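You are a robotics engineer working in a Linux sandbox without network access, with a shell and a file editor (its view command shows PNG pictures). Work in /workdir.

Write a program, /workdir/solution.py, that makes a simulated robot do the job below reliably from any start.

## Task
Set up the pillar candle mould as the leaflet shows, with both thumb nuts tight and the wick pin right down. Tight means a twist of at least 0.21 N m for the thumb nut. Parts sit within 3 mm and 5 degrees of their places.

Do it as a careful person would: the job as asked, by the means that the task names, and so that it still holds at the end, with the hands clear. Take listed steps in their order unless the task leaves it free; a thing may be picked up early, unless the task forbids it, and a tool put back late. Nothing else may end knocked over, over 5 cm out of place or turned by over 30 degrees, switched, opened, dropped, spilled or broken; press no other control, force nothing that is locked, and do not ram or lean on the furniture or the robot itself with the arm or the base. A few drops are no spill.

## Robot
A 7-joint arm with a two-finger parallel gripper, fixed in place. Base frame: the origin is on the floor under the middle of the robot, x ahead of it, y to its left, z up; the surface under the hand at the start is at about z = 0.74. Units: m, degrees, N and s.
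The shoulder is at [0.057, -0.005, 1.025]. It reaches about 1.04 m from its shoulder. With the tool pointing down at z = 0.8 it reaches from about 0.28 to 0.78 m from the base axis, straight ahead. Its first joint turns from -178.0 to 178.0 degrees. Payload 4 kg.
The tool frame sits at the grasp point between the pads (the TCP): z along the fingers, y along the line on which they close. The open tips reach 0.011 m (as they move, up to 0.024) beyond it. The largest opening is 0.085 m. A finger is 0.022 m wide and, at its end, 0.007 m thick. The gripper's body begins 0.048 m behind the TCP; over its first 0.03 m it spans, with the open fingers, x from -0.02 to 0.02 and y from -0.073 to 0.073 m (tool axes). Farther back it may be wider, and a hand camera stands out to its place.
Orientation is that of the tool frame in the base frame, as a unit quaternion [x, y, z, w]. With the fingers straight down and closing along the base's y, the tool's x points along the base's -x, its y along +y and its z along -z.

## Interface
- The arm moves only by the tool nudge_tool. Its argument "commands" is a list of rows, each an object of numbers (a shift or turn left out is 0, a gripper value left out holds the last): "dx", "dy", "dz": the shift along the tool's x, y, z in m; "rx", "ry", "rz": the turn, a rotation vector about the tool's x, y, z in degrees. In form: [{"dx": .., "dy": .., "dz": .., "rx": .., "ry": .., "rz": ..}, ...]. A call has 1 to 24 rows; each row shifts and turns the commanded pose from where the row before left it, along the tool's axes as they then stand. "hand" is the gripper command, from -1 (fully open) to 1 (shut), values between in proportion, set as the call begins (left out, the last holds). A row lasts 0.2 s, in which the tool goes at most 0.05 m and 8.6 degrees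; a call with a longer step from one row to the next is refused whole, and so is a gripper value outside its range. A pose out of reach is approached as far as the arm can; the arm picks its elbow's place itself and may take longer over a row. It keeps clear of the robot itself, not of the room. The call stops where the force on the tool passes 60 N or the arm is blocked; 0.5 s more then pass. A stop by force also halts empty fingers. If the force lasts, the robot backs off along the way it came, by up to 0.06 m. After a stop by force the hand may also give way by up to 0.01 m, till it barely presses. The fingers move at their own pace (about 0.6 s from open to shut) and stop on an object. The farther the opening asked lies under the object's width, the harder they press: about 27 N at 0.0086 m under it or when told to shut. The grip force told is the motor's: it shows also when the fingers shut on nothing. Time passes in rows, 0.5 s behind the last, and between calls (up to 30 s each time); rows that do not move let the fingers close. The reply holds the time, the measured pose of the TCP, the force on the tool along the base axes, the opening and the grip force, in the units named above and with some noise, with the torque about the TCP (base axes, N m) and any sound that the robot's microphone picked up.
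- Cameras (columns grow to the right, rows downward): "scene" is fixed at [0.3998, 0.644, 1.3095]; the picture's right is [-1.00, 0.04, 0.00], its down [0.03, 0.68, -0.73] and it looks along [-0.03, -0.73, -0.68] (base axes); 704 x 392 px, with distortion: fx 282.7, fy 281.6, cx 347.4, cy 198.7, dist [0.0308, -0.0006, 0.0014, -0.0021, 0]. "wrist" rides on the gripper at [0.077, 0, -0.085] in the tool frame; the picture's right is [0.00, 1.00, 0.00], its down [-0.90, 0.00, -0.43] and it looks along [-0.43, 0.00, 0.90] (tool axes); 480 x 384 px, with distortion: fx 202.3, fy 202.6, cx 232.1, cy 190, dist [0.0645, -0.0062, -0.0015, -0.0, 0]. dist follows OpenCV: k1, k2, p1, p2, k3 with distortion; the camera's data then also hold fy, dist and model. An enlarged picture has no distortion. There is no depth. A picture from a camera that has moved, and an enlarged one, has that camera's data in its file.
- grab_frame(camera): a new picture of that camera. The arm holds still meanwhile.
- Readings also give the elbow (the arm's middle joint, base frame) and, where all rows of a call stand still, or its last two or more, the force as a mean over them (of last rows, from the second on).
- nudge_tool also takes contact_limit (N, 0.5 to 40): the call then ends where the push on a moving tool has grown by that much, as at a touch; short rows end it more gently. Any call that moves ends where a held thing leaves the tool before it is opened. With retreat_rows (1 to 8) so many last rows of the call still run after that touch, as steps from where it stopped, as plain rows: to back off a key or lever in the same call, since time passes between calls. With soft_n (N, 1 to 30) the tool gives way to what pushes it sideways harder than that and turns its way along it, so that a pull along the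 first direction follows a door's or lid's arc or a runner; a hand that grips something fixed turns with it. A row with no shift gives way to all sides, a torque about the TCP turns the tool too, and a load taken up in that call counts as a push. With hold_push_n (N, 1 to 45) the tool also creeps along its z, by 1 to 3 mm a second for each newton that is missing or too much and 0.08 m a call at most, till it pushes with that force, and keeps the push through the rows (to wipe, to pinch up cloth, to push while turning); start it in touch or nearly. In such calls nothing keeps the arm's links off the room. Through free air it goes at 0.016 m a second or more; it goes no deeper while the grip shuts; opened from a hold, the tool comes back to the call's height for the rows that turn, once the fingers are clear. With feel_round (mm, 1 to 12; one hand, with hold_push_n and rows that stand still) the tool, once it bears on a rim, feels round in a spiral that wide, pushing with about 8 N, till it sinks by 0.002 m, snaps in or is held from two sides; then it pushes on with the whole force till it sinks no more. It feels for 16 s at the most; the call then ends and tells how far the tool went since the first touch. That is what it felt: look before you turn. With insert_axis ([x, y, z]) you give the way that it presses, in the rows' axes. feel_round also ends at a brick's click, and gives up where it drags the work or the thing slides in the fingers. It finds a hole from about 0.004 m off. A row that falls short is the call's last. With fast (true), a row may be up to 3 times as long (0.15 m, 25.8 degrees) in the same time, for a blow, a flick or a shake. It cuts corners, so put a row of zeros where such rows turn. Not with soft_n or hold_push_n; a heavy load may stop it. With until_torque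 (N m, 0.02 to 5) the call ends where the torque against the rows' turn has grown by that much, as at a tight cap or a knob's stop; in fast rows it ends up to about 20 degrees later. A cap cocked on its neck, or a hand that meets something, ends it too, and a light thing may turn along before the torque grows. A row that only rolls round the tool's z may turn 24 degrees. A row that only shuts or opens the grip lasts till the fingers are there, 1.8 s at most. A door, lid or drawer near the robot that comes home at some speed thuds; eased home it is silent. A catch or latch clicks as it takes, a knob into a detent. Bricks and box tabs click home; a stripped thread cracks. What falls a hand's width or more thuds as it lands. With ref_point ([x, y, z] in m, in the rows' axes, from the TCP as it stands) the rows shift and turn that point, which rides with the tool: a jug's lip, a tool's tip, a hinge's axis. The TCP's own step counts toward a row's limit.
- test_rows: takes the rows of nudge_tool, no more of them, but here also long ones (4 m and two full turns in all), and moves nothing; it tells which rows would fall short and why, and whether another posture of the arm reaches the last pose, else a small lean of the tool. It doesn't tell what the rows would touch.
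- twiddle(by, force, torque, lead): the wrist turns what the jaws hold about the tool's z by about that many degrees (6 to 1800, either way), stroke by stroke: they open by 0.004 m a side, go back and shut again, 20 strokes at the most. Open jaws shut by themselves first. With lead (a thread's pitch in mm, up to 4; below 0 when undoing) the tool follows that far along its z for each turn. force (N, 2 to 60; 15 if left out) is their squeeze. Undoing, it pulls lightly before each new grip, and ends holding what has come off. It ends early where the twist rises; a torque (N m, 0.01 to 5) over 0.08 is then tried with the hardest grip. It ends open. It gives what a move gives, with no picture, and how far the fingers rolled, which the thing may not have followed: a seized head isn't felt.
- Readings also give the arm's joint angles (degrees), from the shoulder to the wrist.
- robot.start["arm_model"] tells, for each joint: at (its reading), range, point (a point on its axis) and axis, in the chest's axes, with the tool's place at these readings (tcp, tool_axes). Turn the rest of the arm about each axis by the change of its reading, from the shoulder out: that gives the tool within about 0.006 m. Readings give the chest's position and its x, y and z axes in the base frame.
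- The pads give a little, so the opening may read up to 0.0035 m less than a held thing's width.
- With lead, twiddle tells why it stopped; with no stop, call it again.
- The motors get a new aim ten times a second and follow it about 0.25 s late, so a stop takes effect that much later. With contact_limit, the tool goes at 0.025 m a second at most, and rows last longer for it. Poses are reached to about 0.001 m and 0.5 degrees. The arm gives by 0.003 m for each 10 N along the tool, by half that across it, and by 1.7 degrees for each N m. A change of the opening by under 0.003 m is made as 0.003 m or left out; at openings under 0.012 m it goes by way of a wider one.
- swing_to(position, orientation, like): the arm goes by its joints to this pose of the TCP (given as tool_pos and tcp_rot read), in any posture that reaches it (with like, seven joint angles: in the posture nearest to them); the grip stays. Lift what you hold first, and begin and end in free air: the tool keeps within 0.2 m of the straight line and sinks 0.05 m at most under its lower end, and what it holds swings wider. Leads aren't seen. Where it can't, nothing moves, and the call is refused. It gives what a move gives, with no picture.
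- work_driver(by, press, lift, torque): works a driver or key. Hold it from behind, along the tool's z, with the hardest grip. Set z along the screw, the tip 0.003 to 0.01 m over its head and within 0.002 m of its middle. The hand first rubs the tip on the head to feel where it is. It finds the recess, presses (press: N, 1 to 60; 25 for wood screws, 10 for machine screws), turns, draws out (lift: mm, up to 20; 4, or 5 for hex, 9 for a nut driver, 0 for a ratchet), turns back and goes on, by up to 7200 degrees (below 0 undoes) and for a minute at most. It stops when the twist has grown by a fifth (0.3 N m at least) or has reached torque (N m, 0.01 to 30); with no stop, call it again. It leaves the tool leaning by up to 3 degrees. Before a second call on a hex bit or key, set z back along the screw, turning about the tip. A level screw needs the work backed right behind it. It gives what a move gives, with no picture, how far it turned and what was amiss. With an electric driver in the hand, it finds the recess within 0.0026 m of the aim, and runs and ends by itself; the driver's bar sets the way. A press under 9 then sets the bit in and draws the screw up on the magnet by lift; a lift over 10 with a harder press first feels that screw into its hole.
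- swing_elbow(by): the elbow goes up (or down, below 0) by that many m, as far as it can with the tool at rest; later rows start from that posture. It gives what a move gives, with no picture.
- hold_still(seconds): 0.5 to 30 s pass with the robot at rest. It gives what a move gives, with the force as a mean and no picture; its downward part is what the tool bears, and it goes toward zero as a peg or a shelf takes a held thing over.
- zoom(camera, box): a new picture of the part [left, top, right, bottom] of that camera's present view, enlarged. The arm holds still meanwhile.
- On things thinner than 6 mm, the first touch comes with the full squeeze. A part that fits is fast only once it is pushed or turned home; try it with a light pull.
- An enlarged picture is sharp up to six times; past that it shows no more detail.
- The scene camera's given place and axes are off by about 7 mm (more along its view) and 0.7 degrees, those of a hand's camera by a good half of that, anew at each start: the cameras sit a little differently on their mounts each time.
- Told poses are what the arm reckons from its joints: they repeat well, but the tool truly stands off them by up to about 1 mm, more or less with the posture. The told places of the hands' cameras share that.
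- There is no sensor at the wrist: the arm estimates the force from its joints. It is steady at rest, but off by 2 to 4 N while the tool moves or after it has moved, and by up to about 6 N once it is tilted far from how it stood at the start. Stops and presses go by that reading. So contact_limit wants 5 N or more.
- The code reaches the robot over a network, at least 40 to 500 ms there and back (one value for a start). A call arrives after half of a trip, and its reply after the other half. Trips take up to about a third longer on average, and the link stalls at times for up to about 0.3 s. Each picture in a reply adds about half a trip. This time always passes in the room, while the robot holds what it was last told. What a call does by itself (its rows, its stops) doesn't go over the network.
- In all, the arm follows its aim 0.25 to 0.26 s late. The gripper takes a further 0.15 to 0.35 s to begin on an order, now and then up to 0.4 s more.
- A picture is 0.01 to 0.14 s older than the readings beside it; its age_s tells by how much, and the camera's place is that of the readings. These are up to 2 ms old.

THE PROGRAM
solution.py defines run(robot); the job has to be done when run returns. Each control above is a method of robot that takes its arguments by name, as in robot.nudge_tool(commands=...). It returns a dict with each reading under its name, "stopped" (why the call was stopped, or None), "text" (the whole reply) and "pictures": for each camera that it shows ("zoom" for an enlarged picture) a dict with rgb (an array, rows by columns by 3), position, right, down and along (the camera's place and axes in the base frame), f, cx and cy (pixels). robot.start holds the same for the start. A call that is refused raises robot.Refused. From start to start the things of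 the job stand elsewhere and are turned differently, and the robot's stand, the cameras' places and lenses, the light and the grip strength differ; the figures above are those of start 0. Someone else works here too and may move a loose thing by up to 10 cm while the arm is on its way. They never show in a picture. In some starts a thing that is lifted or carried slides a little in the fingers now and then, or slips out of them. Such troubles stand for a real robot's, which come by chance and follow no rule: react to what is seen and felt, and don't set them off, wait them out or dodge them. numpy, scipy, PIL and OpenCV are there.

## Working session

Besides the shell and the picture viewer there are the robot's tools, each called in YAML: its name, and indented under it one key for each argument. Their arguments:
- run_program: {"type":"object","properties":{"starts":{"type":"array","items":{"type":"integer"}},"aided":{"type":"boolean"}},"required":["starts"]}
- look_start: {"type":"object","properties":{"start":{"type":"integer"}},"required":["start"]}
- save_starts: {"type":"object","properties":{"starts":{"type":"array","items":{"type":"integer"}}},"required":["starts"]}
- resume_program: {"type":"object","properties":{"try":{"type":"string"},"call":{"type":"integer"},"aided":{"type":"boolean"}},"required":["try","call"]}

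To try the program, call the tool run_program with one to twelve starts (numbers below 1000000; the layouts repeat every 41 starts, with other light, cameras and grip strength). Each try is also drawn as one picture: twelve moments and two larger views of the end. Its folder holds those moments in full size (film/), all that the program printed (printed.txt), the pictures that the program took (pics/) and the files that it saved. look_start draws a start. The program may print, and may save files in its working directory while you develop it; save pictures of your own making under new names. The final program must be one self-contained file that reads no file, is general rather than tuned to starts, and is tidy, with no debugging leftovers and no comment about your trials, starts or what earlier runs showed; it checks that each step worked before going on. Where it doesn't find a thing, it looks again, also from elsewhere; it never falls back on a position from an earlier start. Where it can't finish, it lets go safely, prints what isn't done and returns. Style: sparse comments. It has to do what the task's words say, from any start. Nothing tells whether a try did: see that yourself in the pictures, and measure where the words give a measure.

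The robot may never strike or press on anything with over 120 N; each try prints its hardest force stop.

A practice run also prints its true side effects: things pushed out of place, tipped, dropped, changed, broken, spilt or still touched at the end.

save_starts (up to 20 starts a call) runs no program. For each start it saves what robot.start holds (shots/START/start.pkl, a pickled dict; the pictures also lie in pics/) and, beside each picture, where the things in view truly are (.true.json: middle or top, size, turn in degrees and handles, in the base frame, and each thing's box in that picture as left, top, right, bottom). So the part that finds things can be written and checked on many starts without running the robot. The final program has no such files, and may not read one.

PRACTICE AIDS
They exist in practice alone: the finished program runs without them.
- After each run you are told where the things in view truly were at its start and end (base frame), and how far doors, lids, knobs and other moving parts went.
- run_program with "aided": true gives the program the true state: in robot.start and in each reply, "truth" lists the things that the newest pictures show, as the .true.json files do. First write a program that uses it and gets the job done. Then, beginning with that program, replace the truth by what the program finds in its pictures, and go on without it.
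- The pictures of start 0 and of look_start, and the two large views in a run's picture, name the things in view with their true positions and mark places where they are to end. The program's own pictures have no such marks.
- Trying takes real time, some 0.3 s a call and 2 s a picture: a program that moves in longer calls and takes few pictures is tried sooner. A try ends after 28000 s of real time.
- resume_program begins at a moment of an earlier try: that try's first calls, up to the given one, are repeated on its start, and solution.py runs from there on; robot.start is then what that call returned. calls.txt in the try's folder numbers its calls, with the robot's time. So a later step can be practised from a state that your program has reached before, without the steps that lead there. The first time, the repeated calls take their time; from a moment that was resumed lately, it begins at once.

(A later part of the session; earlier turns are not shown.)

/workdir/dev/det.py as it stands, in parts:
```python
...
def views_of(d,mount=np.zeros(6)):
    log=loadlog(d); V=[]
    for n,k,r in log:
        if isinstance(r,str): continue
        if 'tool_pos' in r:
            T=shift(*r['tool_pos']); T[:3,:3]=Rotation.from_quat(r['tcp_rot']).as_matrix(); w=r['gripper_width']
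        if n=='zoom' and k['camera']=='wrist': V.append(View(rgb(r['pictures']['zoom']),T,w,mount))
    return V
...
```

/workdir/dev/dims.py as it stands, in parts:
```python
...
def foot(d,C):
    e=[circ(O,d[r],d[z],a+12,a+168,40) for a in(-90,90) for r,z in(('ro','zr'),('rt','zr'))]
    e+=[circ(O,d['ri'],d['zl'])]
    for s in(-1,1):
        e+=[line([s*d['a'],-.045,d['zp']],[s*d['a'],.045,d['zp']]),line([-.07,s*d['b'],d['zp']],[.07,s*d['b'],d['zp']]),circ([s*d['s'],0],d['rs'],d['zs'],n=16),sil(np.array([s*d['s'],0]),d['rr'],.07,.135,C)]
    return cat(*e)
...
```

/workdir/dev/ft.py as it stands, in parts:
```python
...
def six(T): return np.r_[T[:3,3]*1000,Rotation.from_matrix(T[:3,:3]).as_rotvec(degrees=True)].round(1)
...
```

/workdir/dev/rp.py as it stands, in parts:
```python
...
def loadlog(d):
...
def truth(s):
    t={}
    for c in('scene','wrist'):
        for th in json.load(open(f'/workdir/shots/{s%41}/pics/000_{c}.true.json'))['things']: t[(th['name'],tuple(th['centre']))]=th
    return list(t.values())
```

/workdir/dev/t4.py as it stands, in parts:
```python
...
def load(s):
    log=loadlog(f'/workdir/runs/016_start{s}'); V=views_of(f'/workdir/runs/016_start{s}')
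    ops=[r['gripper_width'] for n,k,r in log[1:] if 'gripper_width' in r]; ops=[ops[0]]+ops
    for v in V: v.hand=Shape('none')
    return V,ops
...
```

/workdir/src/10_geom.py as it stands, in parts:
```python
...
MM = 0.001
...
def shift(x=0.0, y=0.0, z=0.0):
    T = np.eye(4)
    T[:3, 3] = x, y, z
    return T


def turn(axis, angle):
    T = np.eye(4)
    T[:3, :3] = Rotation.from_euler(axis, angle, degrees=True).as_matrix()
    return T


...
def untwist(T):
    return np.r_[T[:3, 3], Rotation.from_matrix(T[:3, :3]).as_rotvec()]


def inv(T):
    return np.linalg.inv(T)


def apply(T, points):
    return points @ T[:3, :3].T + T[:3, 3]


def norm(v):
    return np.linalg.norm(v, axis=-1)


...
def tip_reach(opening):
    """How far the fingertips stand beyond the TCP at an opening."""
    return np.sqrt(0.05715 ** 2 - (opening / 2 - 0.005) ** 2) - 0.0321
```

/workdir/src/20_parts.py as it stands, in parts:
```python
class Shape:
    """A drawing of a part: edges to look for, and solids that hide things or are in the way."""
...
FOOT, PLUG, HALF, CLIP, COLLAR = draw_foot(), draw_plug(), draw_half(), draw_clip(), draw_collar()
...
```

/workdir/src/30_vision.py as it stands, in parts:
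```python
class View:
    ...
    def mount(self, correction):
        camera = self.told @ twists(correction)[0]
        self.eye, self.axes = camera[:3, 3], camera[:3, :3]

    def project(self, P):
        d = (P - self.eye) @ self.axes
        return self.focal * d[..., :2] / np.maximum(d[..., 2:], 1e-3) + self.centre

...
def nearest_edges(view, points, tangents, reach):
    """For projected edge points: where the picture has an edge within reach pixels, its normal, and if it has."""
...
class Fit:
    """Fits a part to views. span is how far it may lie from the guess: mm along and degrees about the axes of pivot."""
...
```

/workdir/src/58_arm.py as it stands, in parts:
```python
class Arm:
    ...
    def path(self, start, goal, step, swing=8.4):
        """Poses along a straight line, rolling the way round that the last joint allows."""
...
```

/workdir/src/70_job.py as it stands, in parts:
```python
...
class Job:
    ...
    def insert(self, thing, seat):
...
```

```bash
cd /workdir && sed -n 1,12p src/30_vision.py; for f in hooks wrap ft t4 x_fing replay calls mm; do echo "#### $f"; cat dev/$f.py; done; ls runs | tail -30
```

```text
class View:
    """A picture with its camera; mount corrects the camera's told place (shift and turn in its own axes)."""

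    def __init__(self, picture, tool, opening, mount):
        self.image = picture['rgb'].astype(np.float32)
        self.size = np.array(self.image.shape[1::-1])
        self.focal, self.centre = picture['f'], np.array([picture['cx'], picture['cy']])
        u, _, vt = np.linalg.svd(np.array([picture['right'], picture['down'], picture['along']]).T)
        self.told = shift(*picture['position'])
        self.told[:3, :3] = u @ vt
        self.tool, self.hand = tool, draw_hand(opening)
        self.fields = {}
#### hooks
STATE=None
def _fmt(v):
    if isinstance(v,np.ndarray):
        if v.shape==(4,4):
            r=Rotation.from_matrix(v[:3,:3]).as_euler('xyz',degrees=True)
            return '<%.1f %.1f %.1f|%.1f %.1f %.1f>'%(*(v[:3,3]*1000),*r)
        if abs(v).max()<0.2 and v.shape==(3,): return '[%.1f %.1f %.1f]mm'%tuple(v*1000)
        return '['+' '.join('%.1f'%a for a in v.ravel())+']'
    if isinstance(v,(float,np.floating)): return '%.3g'%v
    return str(v)
def _calls(): return len(REC.log)-1+(STATE[0] if STATE else 0) if 'REC' in globals() else 0
def note(*a): print('#%d'%_calls(),*[_fmt(v) for v in a],file=open(globals().get('OUT','')+'notes.txt','a'),flush=True)
_shown=[0]
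_TN=dict(foot=('mould foot',(0,0,70)),plug=('mould plug',(0,0,11)),half=('mould half',(13.9,0,40)),clip=('mould clip',(0,0,30)),collar=('pouring collar',(0,0,10.5)),bridge=('mould bridge',(0,0,11)),nut=('thumb nut',(0,0,8.5)),pin=('wick pin',(0,0,64.3)),block=('pin block',(0,0,20)))
def show(fit,tag):
    import os
    d=inv(fit.pivot)@fit.pose@inv(fit.guess)@fit.pivot
    _shown[0]+=1
    err=''
    tr=REC.log[-1][2].get('truth') if 'REC' in globals() and not isinstance(REC.log[-1][2],str) else None
    if tr and fit.shape.name in _TN:
        name,c=_TN[fit.shape.name]; c=apply(fit.pose,np.array(c)*MM)
        tr=[t for t in (tr['things'] if isinstance(tr,dict) else tr) if t['name']==name]
        if tr:
            t=min(tr,key=lambda t:norm(np.array(t['centre'])-c)); e=(c-np.array(t['centre']))@fit.pivot[:3,:3]*1000
            err='err[%.1f %.1f %.1f]'%tuple(e)+''.join(' %s=%s'%(k,v) for k,v in t.items() if k not in('name','centre','size','yaw','box','handles'))
    note('o%d'%_shown[0],tag,fit.shape.name,'q%.2f n%d'%(fit.quality,fit.count),'d',d,err)
    ims=[]
    for v in fit.views[:4]:
        im=v.image[:,:,::-1].astype(np.uint8).copy()
        P,_=visible_edges(fit.shape,fit.pose,v,fit.others)
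        for u in v.project(apply(fit.pose,P)): cv2.circle(im,tuple(int(round(a*16)) for a in u),12,(0,255,0),-1,cv2.LINE_AA,4)
        cv2.putText(im,'%s %s q%.2f'%(tag,fit.shape.name,fit.quality),(3,378),0,0.5,(255,255,0),1)
        ims.append(cv2.resize(im,(480,384)))
    cv2.imwrite(globals().get('OUT','')+'o%03d.jpg'%_shown[0],np.hstack(ims),[1,92])
import pickle as _pk, io as _io
def _shapes(): return {s.name:s for s in (FOOT,PLUG,HALF,CLIP,COLLAR,BRIDGE,NUT,PIN,BLOCK)}
def checkpoint(job):
    b=job.bench; a=job.arm
    st=dict(things=[{k:v for k,v in vars(t).items() if k!='shape'} for t in b.things],
        bench={k:v for k,v in vars(b).items() if k not in('things','foot','leaflet')},leaflet=b.leaflet.pose,
        job={k:v for k,v in vars(job).items() if k not in('robot','arm','bench','eyes','foot')},
        mount=job.eyes.mount,camera=job.eyes.camera,lens={k:v for k,v in job.eyes.lens.items() if k!='rgb'},aim=a.aim,
        held=b.things.index(a.held) if a.held else None,grasp=vars(a.grasp) if a.grasp else None)
    _pk.dump(st,open('state%03d.pkl'%_calls(),'wb'))
    note('== checkpoint')
def restore(job):
    if not STATE: return False
    import base64
    st=_pk.loads(base64.b64decode(STATE[1])); b=job.bench; a=job.arm
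    for t,d in zip(b.things,st['things']): vars(t).update(d)
    vars(b).update(st['bench']); b.leaflet.pose=st['leaflet']; vars(job).update(st['job'])
    job.eyes.mount=st['mount']; job.eyes.camera=st['camera']; a.aim=st['aim']
    if st['grasp']: a.grasp=Grasp.__new__(Grasp); vars(a.grasp).update(st['grasp'])
    if st['held'] is not None: a.held=b.things[st['held']]
    return True


#### wrap


# ---- development recorder
import pickle as _pk
class _Rec:
    def __init__(s, robot):
        s._r=robot; s.start=robot.start; s.Refused=robot.Refused; s.log=[('start',{},s._strip(robot.start))]
    def _strip(s,rep):
        r=dict(rep); r['pictures']={k:{a:b for a,b in p.items() if a!='rgb'} for k,p in rep.get('pictures',{}).items()}
        for k in('scene','wrist'): r.pop(k,None)
        return r
    def __getattr__(s,name):
        def f(**kw):
            try: rep=getattr(s._r,name)(**kw)
            except s.Refused as e:
                s.log.append((name,kw,str(e))); raise
            s.log.append((name,kw,s._strip(rep))); return rep
        return f
_run=run
def run(robot):
    if STATE:
        import base64
        robot.start.setdefault('pictures',{})
        robot.start['pictures']['wrist']=dict(_pk.loads(base64.b64decode(STATE[1]))['lens'],rgb=np.zeros((384,480,3),np.uint8))
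    rec=_Rec(robot)
    globals()['REC']=rec
    try: _run(rec)
    finally: _pk.dump(rec.log,open('log.pkl','wb'))
#### ft
import sys; sys.path.insert(0,'/workdir/dev')
from det import *
SH={s.name:s for s in (FOOT,PLUG,HALF,CLIP,COLLAR,BRIDGE,NUT,PIN,BLOCK)}
def fits(dirs,shape=None,by=None):
    for d in dirs:
        for f in pickle.load(open(d+'/fits.pkl','rb')):
            if shape in(None,f['shape']) and (by is None or set(by)&set(f['by'])):
                f['V']=[View(rgb(p),T,w,m) for p,T,w,m in f['views']]; f['O']=[(SH[n],T) for n,T in f['others']]; f['d']=d
                f['sp']=np.r_[f['span'][:3]/MM,np.degrees(f['span'][3:])]
                yield f
def six(T): return np.r_[T[:3,3]*1000,Rotation.from_matrix(T[:3,:3]).as_rotvec(degrees=True)].round(1)
def tune(draw,dims,cases,steps=(0.5,0.25,0.12)):
    def score(d):
        s=draw(**d); return np.mean([Fit(s,P,V,span,O).quality for P,V,span,O in cases])
    best=score(dims); print('first',round(best,3))
    for st in steps:
        for rep in range(3):
            ch=False
            for k in dims:
                for sg in(-1,1):
                    d=dict(dims); d[k]+=sg*st; q=score(d)
                    if q>best+1e-3: best,dims,ch=q,d,True
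            if not ch: break
        print(round(best,3),{k:round(v,2) for k,v in dims.items()},flush=True)
    return dims
#### t4
import sys; sys.path.insert(0,'/workdir/dev')
from ft import *
from scipy.optimize import least_squares
np.set_printoptions(precision=2,suppress=True,linewidth=170)
def draw(opening,pad=1.25,th=7.5,L=37.5,dz=0,dy=0,w=11):
    s=Shape('fingers',1.0); gap,tip=opening/2/MM+dy,tip_reach(opening)/MM+dz
    for k in(-1,1):
        for y in(pad,th): s.line((w,k*(gap+y),tip-L+1),(w,k*(gap+y),tip-5))
        s.line((w,k*(gap+pad+.7),tip-L),(w,k*(gap+th-.7),tip-L))
        s.line((w-.3,k*(gap+.7),tip-2.3),(w-.3,k*(gap+th-.7),tip-2.3))
        if opening>0.01: s.line((-w,k*gap,tip-L+1),(-w,k*gap,tip-5))
    return s
def load(s):
    log=loadlog(f'/workdir/runs/016_start{s}'); V=views_of(f'/workdir/runs/016_start{s}')
    ops=[r['gripper_width'] for n,k,r in log[1:] if 'gripper_width' in r]; ops=[ops[0]]+ops
    for v in V: v.hand=Shape('none')
    return V,ops
M={6:[1.0,2.4,4.5,-1.5,-3.4,3.5],8:[1.7,2.1,7.3,-6.8,5.2,-7.1],17:[float(a) for a in [l for l in open('/workdir/runs/015_start17/notes.txt') if 'calib' in l][-1].split('[')[1].split(']')[0].split()]}
if __name__=='__main__':
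  ims=[]
  for s in M:
    V,ops=load(s); m=np.array(M[s])/1000; print(s,m*1000,ops,[round(v.focal) for v in V]); row=[]
    for v,o in zip(V,ops):
        v.mount(m); f=Fit(draw(o),v.tool,[v],(2,2,2,0,0,0)); print('  ',round(f.quality,2),six(inv(v.tool)@f.pose))
        im=v.image[:,:,::-1].astype(np.uint8).copy()
        for u in v.project(apply(f.pose,f.shape.points)): cv2.circle(im,tuple(int(round(a*16)) for a in u),12,(0,255,0),-1,cv2.LINE_AA,4)
        row.append(im)
    ims.append(np.hstack(row))
  cv2.imwrite('/workdir/dev/v.png',np.vstack(ims[:2]))
#### x_fing


def run(robot):
    job = Job(robot); arm, eyes = job.arm, job.eyes
    for opening in (0.085, 0.02, 0.0):
        arm.grip(opening)
        tip = tip_reach(arm.opening)
        P = np.array([(x, arm.opening / 2 + y, tip - z) for x in (-0.011, 0.011) for y in (0, 0.008) for z in (0, 0.03)])
        for Q in ([P, P * [1, -1, 1]] if opening > 0.05 else [np.vstack([P, P * [1, -1, 1]])]):
            eyes.look(apply(arm.pose, Q), 0.008)
#### replay
# replays a run's own solution.py on its log and collects the fits
import sys,pickle,os,io,contextlib; sys.path.insert(0,'/workdir/dev')
from rp import *
class Fake:
    class Refused(Exception): pass
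    def __init__(s,log):
        s.log=log; s.i=0; s.start=s.full(log[0][2])
    def full(s,r):
        r=dict(r); r['pictures']={k:rgb(p) for k,p in r['pictures'].items()}; return r
    def __getattr__(s,name):
        def f(**kw):
            s.i+=1
            if s.i>=len(s.log): raise KeyboardInterrupt
            n,k,r=s.log[s.i]; assert n==name,(s.i,n,name)
            if isinstance(r,str): raise s.Refused(r)
            return s.full(r)
        return f
for d in sys.argv[1:]:
    src=open(d+'/solution.py').read(); src=src[:src.index('# ---- development recorder')]
    G={'__name__':'x'}; exec(src,G); fits=[]; rob=Fake(loadlog(d))
    V0=G['View'].__init__
    def init(s,picture,tool,opening,mount): V0(s,picture,tool,opening,mount); s.src=({k:v for k,v in picture.items() if k!='rgb'},tool,opening)
    G['View'].__init__=init
    M0=G['View'].mount
    def mnt(s,c): M0(s,c); s.m=c
    G['View'].mount=mnt
    def show(f,tag):
        fits.append(dict(o=len(fits)+1,call=rob.i,shape=f.shape.name,guess=f.guess,pivot=f.pivot,span=f.span,pose=f.pose,q=f.quality,n=f.count,
           others=[(s.name,T) for s,T in f.others],views=[(*v.src,v.m) for v in f.views],by=[x.function for x in __import__('inspect').stack()[2:5]]))
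    G['show']=show; G['checkpoint']=lambda j:None; G['note']=lambda *a:None
    try:
        with contextlib.redirect_stdout(io.StringIO()): G['run'](rob)
    except BaseException as e: print('ended',repr(e)[:80])
    pickle.dump(fits,open(d+'/fits.pkl','wb')); print(d,len(fits),rob.i,len(rob.log))
#### calls
import sys,pickle,numpy as np
from scipy.spatial.transform import Rotation as R
np.set_printoptions(precision=1,suppress=True,linewidth=200)
log=pickle.load(open(sys.argv[1]+'/log.pkl','rb')); a,b=map(int,sys.argv[2:4]); prev=None
def P(r):
    T=np.eye(4); T[:3,3]=r['tool_pos']; T[:3,:3]=R.from_quat(r['tcp_rot']).as_matrix(); return T
def six(T): return np.r_[T[:3,3]*1000,R.from_matrix(T[:3,:3]).as_rotvec(degrees=True)]
for i,(n,k,r) in enumerate(log):
    if isinstance(r,str):
        if a<=i<=b: print(i,n,r)
        continue
    if 'tool_pos' not in r: continue
    if a<=i<=b and n!='zoom':
        C=np.eye(4)
        for row in k.get('commands',[]):
            D=np.eye(4); D[:3,3]=[row.get(x,0) for x in('dx','dy','dz')]; D[:3,:3]=R.from_rotvec([row.get(x,0) for x in('rx','ry','rz')],degrees=True).as_matrix(); C=C@D
        print(i,n[:5],len(k.get('commands',[])),{x:y for x,y in k.items() if x!='commands'},'cmd',six(C),'got',six(np.linalg.inv(prev)@P(r)),'F',np.array(r['force']),(r['stopped'] or '')[:20])
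    prev=P(r)
#### mm
import sys,cv2,numpy as np,glob,os
# mm.py dir ncols [-r] names...
d=sys.argv[1]; n=int(sys.argv[2]); names=sys.argv[3:]; rot=False; sc=1
if names[0]=='-r': rot=True; names=names[1:]
if names[0].startswith('-s'): sc=float(names[0][2:]); names=names[1:]
ims=[]
for x in names:
    for f in sorted(glob.glob(os.path.join(d,x+'.[pj][np]g'))):
        im=cv2.imread(f)
        if rot: im=im[::-1,::-1].copy()
        if sc!=1: im=cv2.resize(im,None,fx=sc,fy=sc,interpolation=cv2.INTER_AREA if sc<1 else cv2.INTER_CUBIC)
        cv2.putText(im,os.path.basename(f)[:-4],(3,14),0,0.5,(255,0,255),1); ims.append(im)
h=max(i.shape[0] for i in ims); w=max(i.shape[1] for i in ims)
ims=[cv2.copyMakeBorder(i,0,h-i.shape[0],0,w-i.shape[1],0) for i in ims]
while len(ims)%n: ims.append(ims[0]*0)
cv2.imwrite('/workdir/dev/v.png',np.vstack([np.hstack(ims[i:i+n]) for i in range(0,len(ims),n)]))
006_start11
006_start13
006_start14
006_start17
006_start19
006_start2
006_start3
006_start4
006_start5
006_start8
007_start0
008_start4
009_start0
010_start0
011_start0
012_start0
013_start0
014_start1
014_start2
014_start4
014_start8
015_start10
015_start17
015_start2
015_start4
015_start6
015_start8
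016_start17
016_start6
016_start8
```

View /workdir/start0/pics/000_scene.png

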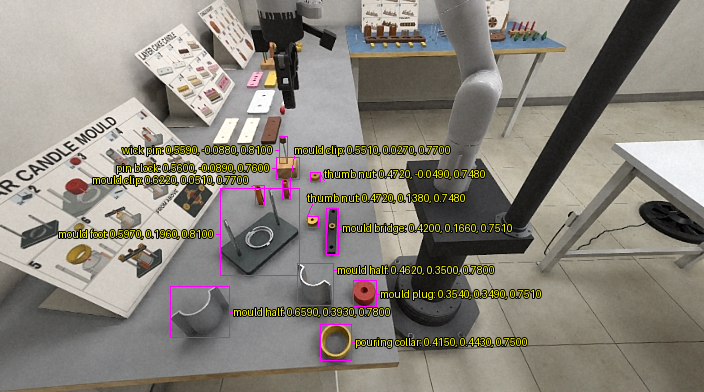

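```bash
cd /workdir && cat dev/det.py dev/rp.py; ls runs/016_start6 runs/016_start6/pics; python3 dev/mm.py runs/016_start6/pics 2 -s1.5 '*zoom*'
```

```text
import sys,time; sys.path.insert(0,'/workdir/dev')
from rp import *
exec(''.join(open(f).read() for f in sorted(glob.glob('/workdir/src/[123]*.py'))))
NM={'mould foot':FOOT,'mould plug':PLUG,'mould half':HALF,'mould clip':CLIP,'pouring collar':COLLAR,'mould bridge':BRIDGE,'thumb nut':NUT,'wick pin':PIN,'pin block':BLOCK}
def views_of(d,mount=np.zeros(6)):
    log=loadlog(d); V=[]
    for n,k,r in log:
        if isinstance(r,str): continue
        if 'tool_pos' in r:
            T=shift(*r['tool_pos']); T[:3,:3]=Rotation.from_quat(r['tcp_rot']).as_matrix(); w=r['gripper_width']
        if n=='zoom' and k['camera']=='wrist': V.append(View(rgb(r['pictures']['zoom']),T,w,mount))
    return V
def tpose(th):
    T=shift(*th['centre'][:2],TABLE)@turn('z',th['yaw'])
    return T@shift(-0.0139) if th['name']=='mould half' else T
if __name__=='__main__':
  for s in map(int,sys.argv[1:]):
    V=views_of(f'/workdir/runs/006_start{s}'); tr=truth(s); t0=time.time()
    pl=Plan(V,(0.22,-0.4),(0.95,0.6))
    c=pl.candidates(FOOT,2); foot=c[0][1]
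    fv=[v for v in V if v.shows(v.project(foot[:3,3]),-30)]
    m,foot,q=calibrate(foot,fv,np.zeros(6))
    for v in V: v.mount(m)
    pl=Plan(V,(0.22,-0.4),(0.95,0.6))
    print('start',s,'foot',[round(float(x[0]),2) for x in c],len(fv),(m*1000).round(1),q.round(2))
    for n,sh in NM.items():
        if sh is FOOT: continue
        T=[tpose(t) for t in tr if t['name']==n]; out=''
        for sc,P in pl.candidates(sh,max(1,len(T))+2,0.0062 if sh is PIN else 0):
            f=Fit(sh,P,[v for v in V if v.shows(v.project(P[:3,3]),-10)],(5,5,0,0,0,12 if sh.period else 0))
            e=[(apart(f.pose,t),wrap(heading(f.pose)-heading(t))) for t in T]; e=min(e) if e else (9,0)
            out+=f' | {sc:.2f} q{f.quality:.2f}'+(f' *{e[0]*1000:.0f}mm'+(f' {(e[1]+sh.period/2)%sh.period-sh.period/2:.0f}d' if sh.period else '') if e[0]<0.015 else '')
        print('  ',sh.name,out)
    print(round(time.time()-t0,1),'s')
import pickle,cv2,json,glob,numpy as np,sys,os
def loadlog(d):
    log=pickle.load(open(d+'/log.pkl','rb'))
    files=sorted((f for f in glob.glob(d+'/pics/*.png') if int(os.path.basename(f).split('_')[0])>0),key=lambda f:int(os.path.basename(f).split('_')[0]))
    k=0
    for i,(name,kw,rep) in enumerate(log):
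        if isinstance(rep,str): continue
        for c,p in rep['pictures'].items():
            if i==0: p['file']=f'{d}/pics/000_{c}.png'
            elif k<len(files): p['file']=files[k]; k+=1
    return log
def rgb(p):
    p=dict(p); p['rgb']=cv2.imread(p['file'])[:,:,::-1].copy(); return p
def pics(log): return [rgb(p) for n,k,r in log[1:] if not isinstance(r,str) for p in r['pictures'].values()]
def truth(s):
    t={}
    for c in('scene','wrist'):
        for th in json.load(open(f'/workdir/shots/{s%41}/pics/000_{c}.true.json'))['things']: t[(th['name'],tuple(th['centre']))]=th
    return list(t.values())
runs/016_start6:
calls.txt
film
film.png
log.pkl
pics
printed.txt
solution.py

runs/016_start6/pics:
000_scene.json
000_scene.png
000_wrist.json
000_wrist.png
002_zoom.json
002_zoom.png
003_zoom.json
003_zoom.png
005_zoom.json
005_zoom.png
007_zoom.json
007_zoom.png
```

View /workdir/dev/v.png

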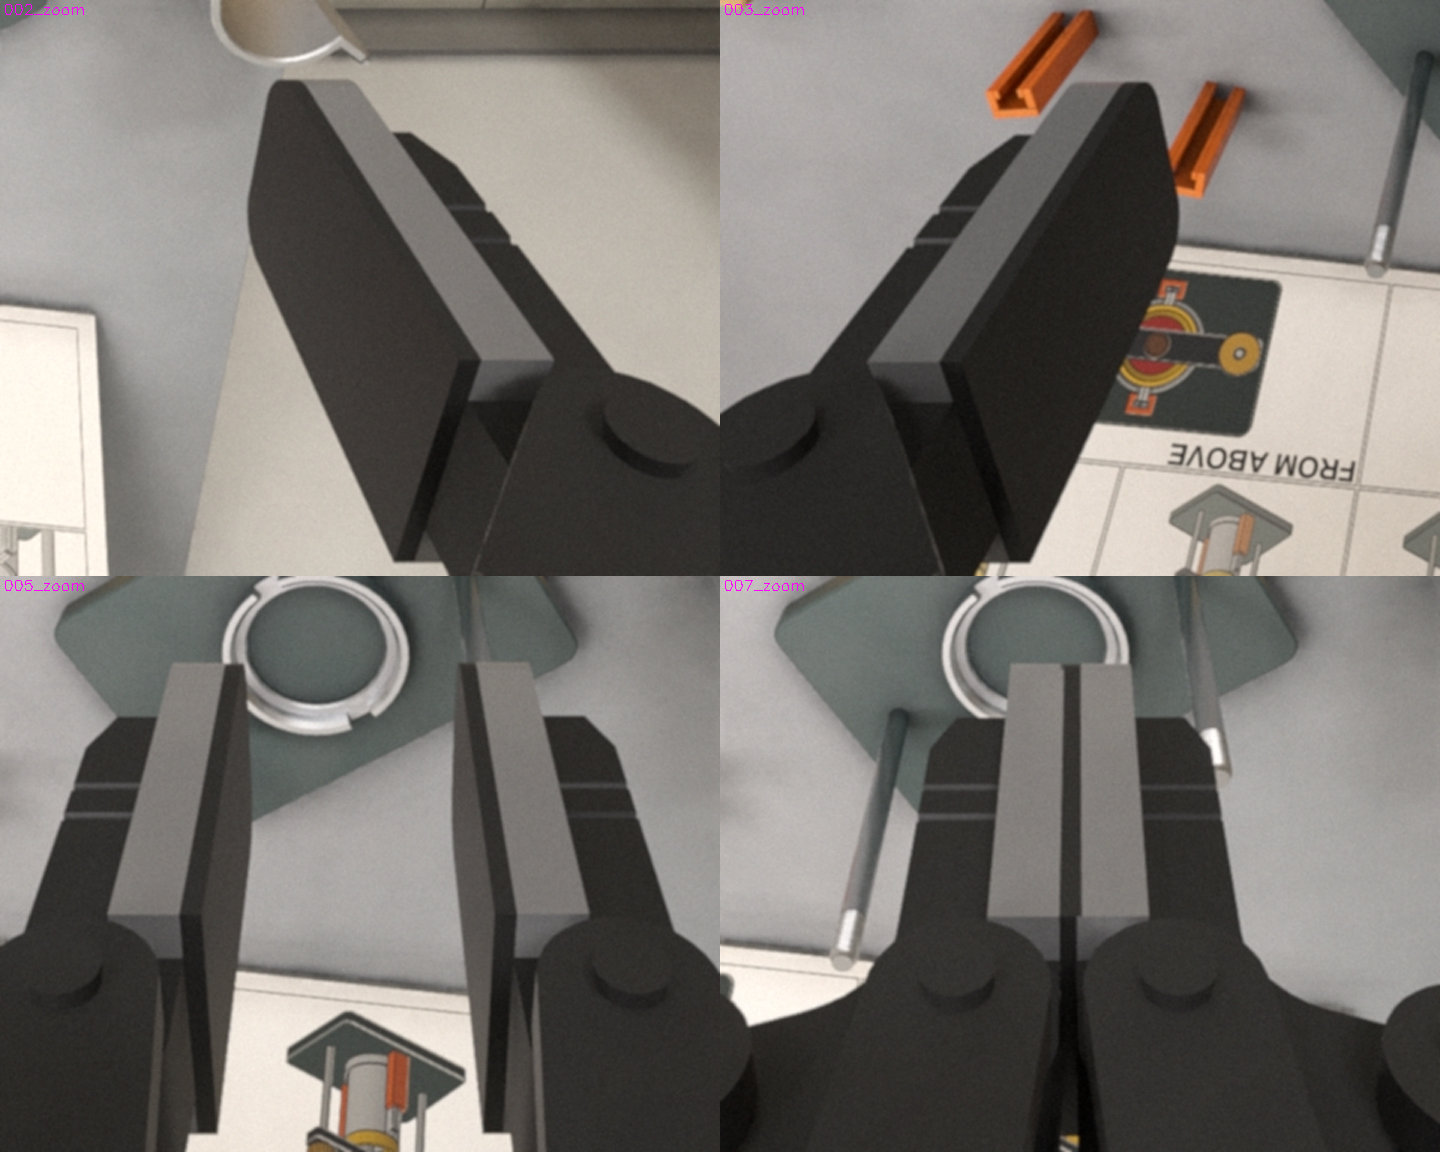

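```bash
cd /workdir && grep -h calib runs/015_*/notes.txt; cat > dev/t5.py <<'EOF'
import sys; sys.path.insert(0,'/workdir/dev')
from ft import *
from scipy.optimize import least_squares
np.set_printoptions(precision=2,suppress=True,linewidth=170)
names=['pad','th','L','dz85','dz20','dy85','dy20','w','cut','far','tilt85','tilt20']
d0=np.array([1.25,6.5,37.5,0,0,0,0,11,3,0,0,0.])
def pts(opening,d):
    pad,th,L,dz85,dz20,dy85,dy20,w,cut,far,t85,t20=d
    dz,dy,tl=(dz85,dy85,t85) if opening>0.05 else (dz20,dy20,t20)
    gap,tip=opening/2/MM+dy,tip_reach(opening)/MM+dz
    P=[];T=[];G=[]
    def line(a,b,n,g):
        a,b=np.array(a,float),np.array(b,float); s=(np.arange(n)+.5)/n
        p=a+np.outer(s,b-a); p[:,1]+=np.sign(p[:,1])*np.radians(tl)*(p[:,2]-tip+19)
        P.append(p); T.append(np.tile((b-a)/norm(b-a),(n,1))); G.extend([g]*n)
    for k in(-1,1):
        line((w,k*(gap+pad),tip-L+1),(w,k*(gap+pad),tip-6),20,0)
        line((w,k*(gap+th),tip-L+1),(w,k*(gap+th),tip-6),20,1)
        line((w,k*(gap+pad+.7),tip-L),(w,k*(gap+th-.7),tip-L),10,2)
        line((w-.3,k*(gap+.7),tip-cut),(w-.3,k*(gap+th-.7),tip-cut),10,3)
        line((-w,k*(gap+far),tip-L+1),(-w,k*(gap+far),tip-6),20,4)
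        line((-w,k*(gap+.3),tip-L),(-w,k*(gap+2),tip-L),4,5)
    return np.vstack(P)*MM,np.vstack(T),np.array(G)
def calviews(d):
    log=loadlog(d); V=views_of(d); return V[14:19]
S=[6,8,17]; data={}
for s in S:
    log=loadlog(f'runs/016_start{s}'); V=views_of(f'runs/016_start{s}')[:3]
    ops=[r['gripper_width'] for n,k,r in log[1:] if 'gripper_width' in r]; ops=([ops[0]]+ops)[:3]
    l=[l for l in open(f'runs/015_start{s}/notes.txt') if 'calib' in l][-1]
    m=np.array([float(a) for a in l.split('[')[1].split(']')[0].split()])
    data[s]=V,ops,m
    print(s,ops,m)
x=np.r_[d0,np.concatenate([data[s][2] for s in S])]
n=len(d0)
for reach in (12,8,5,3,3):
    seen={}
    for i,s in enumerate(S):
        V,ops,m=data[s]
        for j,(v,o) in enumerate(zip(V,ops)):
            v.mount(x[n+6*i:n+6*i+6]/1000); P,T,G=pts(o,x[:n])
            seen[s,j]=nearest_edges(v,apply(v.tool,P),T@v.tool[:3,:3].T,reach)
    def res(x,detail=False):
        out=[];GG=[]
        for i,s in enumerate(S):
            V,ops,m=data[s]
            for j,(v,o) in enumerate(zip(V,ops)):
                v.mount(x[n+6*i:n+6*i+6]/1000); P,T,G=pts(o,x[:n]); at,N,ok=seen[s,j]
                out.append(((v.project(apply(v.tool,P))-at)*N).sum(1)[ok]); GG.append(G[ok])
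        if detail: return np.concatenate(out),np.concatenate(GG)
        pri=[(x[n+6*i:n+6*i+6]-data[s][2])/[1.5,1.5,1.5,5,5,5] for i,s in enumerate(S)]
        return np.concatenate(out+pri+[(x[:n]-d0)/[1,1,1,1,1,1,1,.02,1,.1,1,1]])
    x=least_squares(res,x,loss='cauchy',f_scale=max(0.5,reach/4)).x
    r,G=res(x,True)
    print(reach,dict(zip(names,x[:n].round(2).tolist())),[(int((G==g).sum()),round(float(np.median(abs(r[G==g]))),2)) for g in range(6)])
for i,s in enumerate(S): print(s,x[n+6*i:n+6*i+6],x[n+6*i:n+6*i+6]-data[s][2])
EOF
python3 dev/t5.py
```

```text
#32 calibration [0.6 1.3 2.4 -2.4 -2.7 13.2] 0.88 <644.2 370.7 740.0|0.0 0.0 141.2>
#32 calibration [1.0 4.1 -3.9 7.6 -5.5 2.0] 0.626 <683.6 225.9 740.0|0.0 0.0 86.5>
#63 calibration [0.0 3.2 -5.5 1.4 -0.3 -1.2] 0.719 <683.4 225.8 740.0|0.0 0.0 86.8>
#32 calibration [-0.5 0.2 -5.4 3.1 -8.2 0.5] 0.923 <515.9 150.7 740.0|0.0 0.0 93.0>
#32 calibration [-2.1 10.0 3.4 24.5 6.7 -9.3] 0.563 <723.9 72.3 740.0|0.0 0.0 138.2>
#63 calibration [-1.8 4.0 -2.5 -3.4 3.1 -1.5] 0.875 <724.3 71.0 740.0|0.0 0.0 138.0>
#32 calibration [1.0 2.4 4.5 -1.5 -3.4 3.5] 0.844 <579.8 324.2 740.0|0.0 0.0 121.4>
#32 calibration [1.7 2.1 7.3 -6.8 5.2 -7.1] 0.882 <732.2 216.7 740.0|0.0 0.0 89.2>
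6 [0.085, 0.085, 0.0203] [ 1.   2.4  4.5 -1.5 -3.4  3.5]
8 [0.0851, 0.0851, 0.0196] [ 1.7  2.1  7.3 -6.8  5.2 -7.1]
17 [0.085, 0.085, 0.0203] [ 0.   3.2 -5.5  1.4 -0.3 -1.2]
12 {'pad': 1.55, 'th': 6.62, 'L': 37.2, 'dz85': 0.58, 'dz20': -0.01, 'dy85': 0.22, 'dy20': 0.11, 'w': 11.0, 'cut': 2.75, 'far': -0.0, 'tilt85': -0.09, 'tilt20': -0.05} [(240, 0.12), (232, 0.12), (120, 0.2), (119, 0.25), (238, 0.11), (32, 0.16)]
8 {'pad': 1.56, 'th': 6.62, 'L': 37.2, 'dz85': 0.59, 'dz20': 0.01, 'dy85': 0.22, 'dy20': 0.11, 'w': 11.0, 'cut': 2.74, 'far': -0.0, 'tilt85': -0.08, 'tilt20': -0.04} [(240, 0.11), (235, 0.11), (120, 0.19), (117, 0.28), (236, 0.11), (32, 0.2)]
5 {'pad': 1.56, 'th': 6.62, 'L': 37.22, 'dz85': 0.6, 'dz20': 0.02, 'dy85': 0.22, 'dy20': 0.12, 'w': 11.0, 'cut': 2.75, 'far': -0.0, 'tilt85': -0.08, 'tilt20': -0.04} [(240, 0.11), (235, 0.11), (120, 0.18), (117, 0.28), (236, 0.11), (32, 0.23)]
3 {'pad': 1.56, 'th': 6.62, 'L': 37.26, 'dz85': 0.63, 'dz20': 0.05, 'dy85': 0.23, 'dy20': 0.12, 'w': 11.0, 'cut': 2.78, 'far': -0.0, 'tilt85': -0.07, 'tilt20': -0.04} [(240, 0.11), (235, 0.11), (120, 0.17), (117, 0.26), (236, 0.11), (32, 0.24)]
3 {'pad': 1.56, 'th': 6.62, 'L': 37.26, 'dz85': 0.63, 'dz20': 0.05, 'dy85': 0.23, 'dy20': 0.12, 'w': 11.0, 'cut': 2.78, 'far': -0.0, 'tilt85': -0.07, 'tilt20': -0.04} [(240, 0.11), (235, 0.11), (120, 0.17), (117, 0.26), (236, 0.11), (32, 0.25)]
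6 [ 1.29  2.18  4.33 -2.43 -4.08  2.29] [ 0.29 -0.22 -0.17 -0.93 -0.68 -1.21]
8 [ 2.19  1.92  6.93 -4.45  3.49 -3.92] [ 0.49 -0.18 -0.37  2.35 -1.71  3.18]
17 [-0.02  3.57 -6.56  7.34  0.12 -1.86] [-0.02  0.37 -1.06  5.94  0.42 -0.66]
```

```bash
cd /workdir && cat > dev/t6.py <<'EOF'
import sys; sys.path.insert(0,'/workdir/dev')
from ft import *
np.set_printoptions(precision=2,suppress=True,linewidth=170)
def draw():
    s=Shape('fingertips',1.0); gap,tip=42.73,tip_reach(0.085)/MM+0.63; back=tip-37.26
    print(tip,back)
    for k in(-1,1):
        s.spacing=1.5
        for x,y in((11,44.29),(11,49.35),(-11,42.73)): s.line((x,k*y,back+1),(x,k*y,tip-6))
        s.spacing=0.4
        s.line((11,k*45,back),(11,k*48.6,back))
        s.line((10.7,k*43.4,tip-2.78),(10.7,k*48.6,tip-2.78))
        s.line((-11,k*43,back),(-11,k*44.7,back))
    return s
FT=draw()
for s in (6,8,17):
    V=views_of(f'runs/016_start{s}')[:2]
    for v in V: v.hand=Shape('none')
    P=V[0].tool; t0=time.time()
    for span in((10,10,12,0,0,0),(3,3,3,2,2,2),(1,1,1,1,1,1)):
        f=Fit(FT,P,V,span,pivot=P@shift(z=-0.01)); P=f.pose; print(s,round(f.quality,2),f.count,six(inv(V[0].tool)@P),round(time.time()-t0,1))
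    m=untwist(inv(V[0].told)@V[0].tool@inv(P)@V[0].told); print(m*1000)
    ls=[l for l in open(f'runs/015_start{s}/notes.txt') if 'calib' in l]; l=ls[-1]
    m0=np.array([float(a) for a in l.split('[')[1].split(']')[0].split()])/1000
    p=l.split('<')[1].replace('|',' ').replace('>','').split(); foot=shift(*np.array(p[:3],float)/1000)@turn('z',float(p[5]))
    print([t['centre'] for t in truth(s) if t['name']=='mould foot'],foot[:3,3])
    for mm in(m0,m):
        W=views_of(f'runs/015_start{s}',mm); W=W[14:19]+(W[33:38] if len(ls)>1 else [])
        R=[Fit(FOOT,foot,[w],(4,4,4,0,0,2)) for w in W]
        E=np.array([np.r_[(r.pose[:3,3]-foot[:3,3])*1000,r.quality] for r in R]); print(E.T, E.mean(0),E.std(0))
EOF
python3 dev/t6.py
```

```text
11.656239112633042 -25.603760887366956
6 0.91 154 [ 4.  -0.7 -2.9  0.   0.   0. ] 0.1
6 0.97 155 [ 4.  -0.8 -2.8 -0.2  0.1 -0.3] 0.2
6 0.97 155 [ 4.  -0.8 -2.8 -0.2  0.1 -0.3] 0.2
[ 1.39  2.29  4.33 -1.07 -4.77  2.7 ]
[[0.579, 0.325, 0.81]] [0.58 0.32 0.74]
[[ 0.13 -0.2   0.1  -0.1  -0.13]
 [-0.1   0.1   0.02 -0.03  0.26]
 [ 0.29 -0.12  0.2  -0.16  0.07]
 [ 0.9   0.9   0.85  0.88  0.85]] [-0.04  0.05  0.06  0.88] [0.13 0.12 0.17 0.02]
[[-0.14 -0.33  0.28  0.04 -0.18]
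 [-0.05  0.38  0.15 -0.24 -0.07]
 [ 0.37  0.12  0.18 -0.22 -0.02]
 [ 0.9   0.89  0.84  0.88  0.84]] [-0.07  0.04  0.09  0.87] [0.21 0.21 0.2  0.03]
8 0.84 149 [ 5.1 -2.8 -5.2  0.   0.   0. ] 0.1
8 0.96 150 [ 5.2 -2.7 -5.2  0.1  0.2  0.3] 0.1
8 0.96 150 [ 5.2 -2.7 -5.2  0.1  0.2  0.3] 0.2
[ 2.23  1.97  7.05 -4.18  3.27 -3.73]
[[0.731, 0.217, 0.81]] [0.73 0.22 0.74]
[[-0.08 -0.57 -0.01  0.19 -0.05]
 [ 0.09  0.94  0.09 -0.03 -0.08]
 [ 0.32 -2.11 -0.11  0.65  0.2 ]
 [ 0.94  0.85  0.93  0.95  0.86]] [-0.1   0.2  -0.21  0.91] [0.25 0.37 0.98 0.04]
[[-0.92  0.49  1.01  0.73 -0.7 ]
 [-0.5  -0.81  0.    0.99  0.51]
 [ 0.22  0.    0.01  1.01  0.08]
 [ 0.95  0.87  0.91  0.96  0.88]] [0.12 0.04 0.26 0.91] [0.78 0.65 0.38 0.04]
17 0.92 148 [-0.2 -0.1  7.   0.   0.   0. ] 0.1
17 0.98 148 [-0.2 -0.1  6.9 -0.1 -0.3  0. ] 0.1
17 0.98 148 [-0.2 -0.1  6.9 -0.1 -0.3  0. ] 0.2
[ 0.11  3.4  -6.53  5.41 -0.71 -1.27]
[[0.683, 0.226, 0.81]] [0.68 0.23 0.74]
[[ 0.37 -0.16 -0.87 -0.52  0.29  0.21 -0.39 -0.79 -0.13  0.22]
 [-0.73 -1.7  -0.81 -0.07  0.44  0.26  0.04 -0.78 -1.66 -0.47]
 [-1.4  -1.74 -1.61 -1.48 -1.01 -1.1  -1.4  -1.55 -1.8  -1.24]
 [ 0.92  0.91  0.9   0.83  0.96  0.96  0.86  0.9   0.92  0.91]] [-0.18 -0.55 -1.43  0.91] [0.43 0.7  0.25 0.04]
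[[-0.88 -0.16  0.39 -0.17 -0.49 -0.57 -0.11  0.46 -0.13 -1.03]
 [-0.23 -0.14 -0.34 -0.45 -0.84 -1.03 -0.26 -0.32 -0.08  0.03]
 [-0.72 -0.69 -0.69 -2.33 -0.31 -0.42 -2.48 -0.6  -0.7  -0.59]
 [ 0.95  0.94  0.94  0.86  0.97  0.96  0.86  0.94  0.94  0.94]] [-0.27 -0.37 -0.95  0.93] [0.46 0.32 0.74 0.04]
```

```bash
cd /workdir && for s in 6 10; do echo "== $s"; grep -n -i -B6 -A1 "slipped" runs/015_start$s/notes.txt | cut -c1-170 | head -50; done; cat runs/015_start10/printed.txt | tail -20; ls runs/015_start10
```

```text
== 6
591-#706 plan clip inf
592-#706 plan clip inf
593-#706 plan clip inf
594-#706 plan clip inf
595-#706 plan clip inf
596-#706 plan clip inf
597:#707 SETBACK the clip slipped out of the fingers
598-#707 == checkpoint
== 10
83-#115 o25 see half q0.91 n215 d <0.1 0.0 0.0|0.0 0.0 -0.1> err[-0.3 0.3 0.0] tilt=0 foot_top_z=[0.74, 0.82]
84-#117 o26 see half q0.89 n153 d <0.3 0.1 0.0|0.0 0.0 -0.1> err[0.0 0.3 0.0] tilt=0 foot_top_z=[0.74, 0.82]
85-#119 down [0.1 -0.6 1.2]mm [1.4 0.9 1.5]
86-#120 grip 0.0063 [1.4 0.9 1.5]
87-#121 o27 held half q0.60 n118 d <-0.1 1.6 0.0|0.0 0.0 0.9> err[0.0 0.8 -0.0] tilt=1 foot_top_z=[0.74, 0.821]
88-#122 == checkpoint
89:#123 SETBACK the half slipped out of the fingers
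90-#123 == checkpoint
--
127-#179 o46 see clip q0.85 n113 d <-0.3 0.1 0.0|0.0 0.0 0.3> err[-0.1 -0.4 0.0] tilt=0 foot_top_z=[0.74, 0.8]
128-#181 o47 see clip q0.75 n135 d <0.1 0.1 0.0|0.0 0.0 0.3> err[-0.0 -0.3 0.0] tilt=0 foot_top_z=[0.74, 0.8]
129-#183 down [0.2 0.1 0.9]mm [2.7 0.0 3.2]
130-#184 grip 0.0182 [2.6 0.0 3.1]
131-#185 o48 held clip q0.64 n107 d <0.2 0.2 0.0|0.0 0.0 -0.3> err[0.6 0.2 -0.0] tilt=1 foot_top_z=[0.74, 0.8]
132-#186 == checkpoint
133:#187 SETBACK the clip slipped out of the fingers
134-#187 == checkpoint
Trying again: the plug is not where it was.
Trying again: the half slipped out of the fingers.
Trying again: the clip slipped out of the fingers.
Stopped: not found: clip.
calls.txt
film
film.png
log.pkl
notes.txt
o001.jpg
o002.jpg
o003.jpg
o004.jpg
o005.jpg
o006.jpg
o007.jpg
o008.jpg
o009.jpg
o010.jpg
o011.jpg
o012.jpg
o013.jpg
o014.jpg
o015.jpg
o016.jpg
o017.jpg
o018.jpg
o019.jpg
o020.jpg
o021.jpg
o022.jpg
o023.jpg
o024.jpg
o025.jpg
o026.jpg
o027.jpg
o028.jpg
o029.jpg
o030.jpg
o031.jpg
o032.jpg
o033.jpg
o034.jpg
o035.jpg
o036.jpg
o037.jpg
o038.jpg
o039.jpg
o040.jpg
o041.jpg
o042.jpg
o043.jpg
o044.jpg
o045.jpg
o046.jpg
o047.jpg
o048.jpg
o049.jpg
pics
printed.txt
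solution.py
state000.pkl
state032.pkl
state046.pkl
state051.pkl
state062.pkl
state072.pkl
state082.pkl
state088.pkl
state099.pkl
state111.pkl
state122.pkl
state123.pkl
state134.pkl
state144.pkl
state157.pkl
state173.pkl
state176.pkl
state186.pkl
state187.pkl
```

```bash
cd /workdir && python3 dev/calls.py runs/015_start10 120 123;  python3 dev/calls.py runs/015_start10 184 187; python3 dev/calls.py runs/015_start6 703 707; python3 - <<'EOF'
import pickle
log=pickle.load(open('/workdir/runs/015_start10/log.pkl','rb'))
for i in(123,187): print(log[i][2]['text'][:700]); print(log[i][2]['stopped'], log[i][2]['time_s'], log[i-1][2]['time_s'])
EOF
grep -c grip runs/015_start6/notes.txt; grep SETBACK runs/015_start6/notes.txt | cut -c1-70 | sed 's/#[0-9]* //' | sort | uniq -c
```

```text
120 nudge 1 {'hand': 1.0} cmd [0. 0. 0. 0. 0. 0.] got [-0.1 -0.1 -0.2 -0.   0.  -0. ] F [1.4 0.9 1.5] 
122 nudge 2 {} cmd [ 1.7  0.  -9.8  0.   0.   0. ] got [ 2.6 -0.3 -9.6 -0.   0.  -0. ] F [ 0.3 -0.4 -0.8] 
123 nudge 24 {} cmd [ 187.1 -216.1 -118.6   20.     1.1 -112.9] got [  8.5   0.2 -51.4   0.1  -0.   -0.1] F [ 2.   0.8 -0.3] stopped in row 3: th
184 nudge 1 {'hand': 1.0} cmd [0. 0. 0. 0. 0. 0.] got [ 0.   0.1 -0.  -0.   0.   0. ] F [2.6 0.  3.1] 
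186 nudge 2 {} cmd [  0.   0. -10.   0.   0.   0.] got [ -0.4  -0.1 -10.3  -0.1  -0.1   0. ] F [ 1.4  0.7 -0.6] 
187 nudge 23 {} cmd [ 216.4  208.4 -147.8   -0.5    0.6  107.8] got [  75.2   72.4 -147.6    0.1    0.1   37.9] F [ 0.1  0.1 -0.3] stopped in row 14: t
703 nudge 6 {'contact_limit': 8} cmd [ 0.1  0.1 17.   0.  -0.  -0. ] got [ 0.5  0.5 17.4 -0.  -0.   0. ] F [ 0.9 -0.6  0.4] 
704 nudge 1 {'hand': 1.0} cmd [0. 0. 0. 0. 0. 0.] got [-0.   0.1  0.1 -0.  -0.   0. ] F [ 0.8 -0.6  0.4] 
706 nudge 2 {} cmd [  0.   0. -10.   0.   0.   0.] got [ -0.3  -0.3 -10.3  -0.   -0.    0. ] F [0.2 0.3 0.2] 
707 nudge 17 {} cmd [-0.1  0.7 -4.8 -0.1  0.2 -0.1] got [   0.9    0.5 -119.7   -0.    -0.     0. ] F [ 1.4  1.4 -0.4] stopped in row 7: th
time_s: 211.2
tool_pos: [0.4242, 0.2229, 0.8879]
tcp_rot: [0.978, -0.192, 0.085, 0.018]
force: [2.0, 0.8, -0.3]
torque: [-0.05, 0.22, -0.14]
gripper_width: 0.0
finger_force: 20.4
joint angles: [69.8, 28.6, 45.2, 110.8, -17.6, 43.2, -39.2]
elbow: [0.138, 0.1899, 1.3921]
joints allow a turn about the tool's z of: [180.0, -290.0]
chest position: [-0.0, -0.0001, 1.0248]
chest axes: [[1.0, 0.0, 0.0], [0.0, 1.0, 0.0], [0.0, 0.0, 1.0]]
stopped in row 3: the held thing left the tool; the commanded pose is now the measured one
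stopped in row 3: the held thing left the tool; the commanded pose is now the measured one 211.2 210.0
time_s: 304.7
tool_pos: [0.6703, 0.1471, 0.9676]
tcp_rot: [0.532, 0.847, 0.0, 0.0]
force: [0.1, 0.1, -0.3]
torque: [0.06, 0.06, 0.02]
gripper_width: 0.0
finger_force: 20.7
joint angles: [16.9, 48.3, 9.6, 46.8, -7.1, 85.2, 105.8]
elbow: [0.3629, 0.087, 1.3038]
joints allow a turn about the tool's z of: [300.0, -80.0]
chest position: [-0.0, -0.0001, 1.0248]
chest axes: [[1.0, 0.0, 0.0], [0.0, 1.0, 0.0], [0.0, 0.0, 1.0]]
heard: thud
stopped in row 14: the held thing left the tool; the commanded pose is now the measured one
stopped in row 14: the held thing left the tool; the commanded pose is now the measured one 304.7 301.3
15
      7 SETBACK the clip does not go into its seat
      1 SETBACK the clip slipped out of the fingers
```

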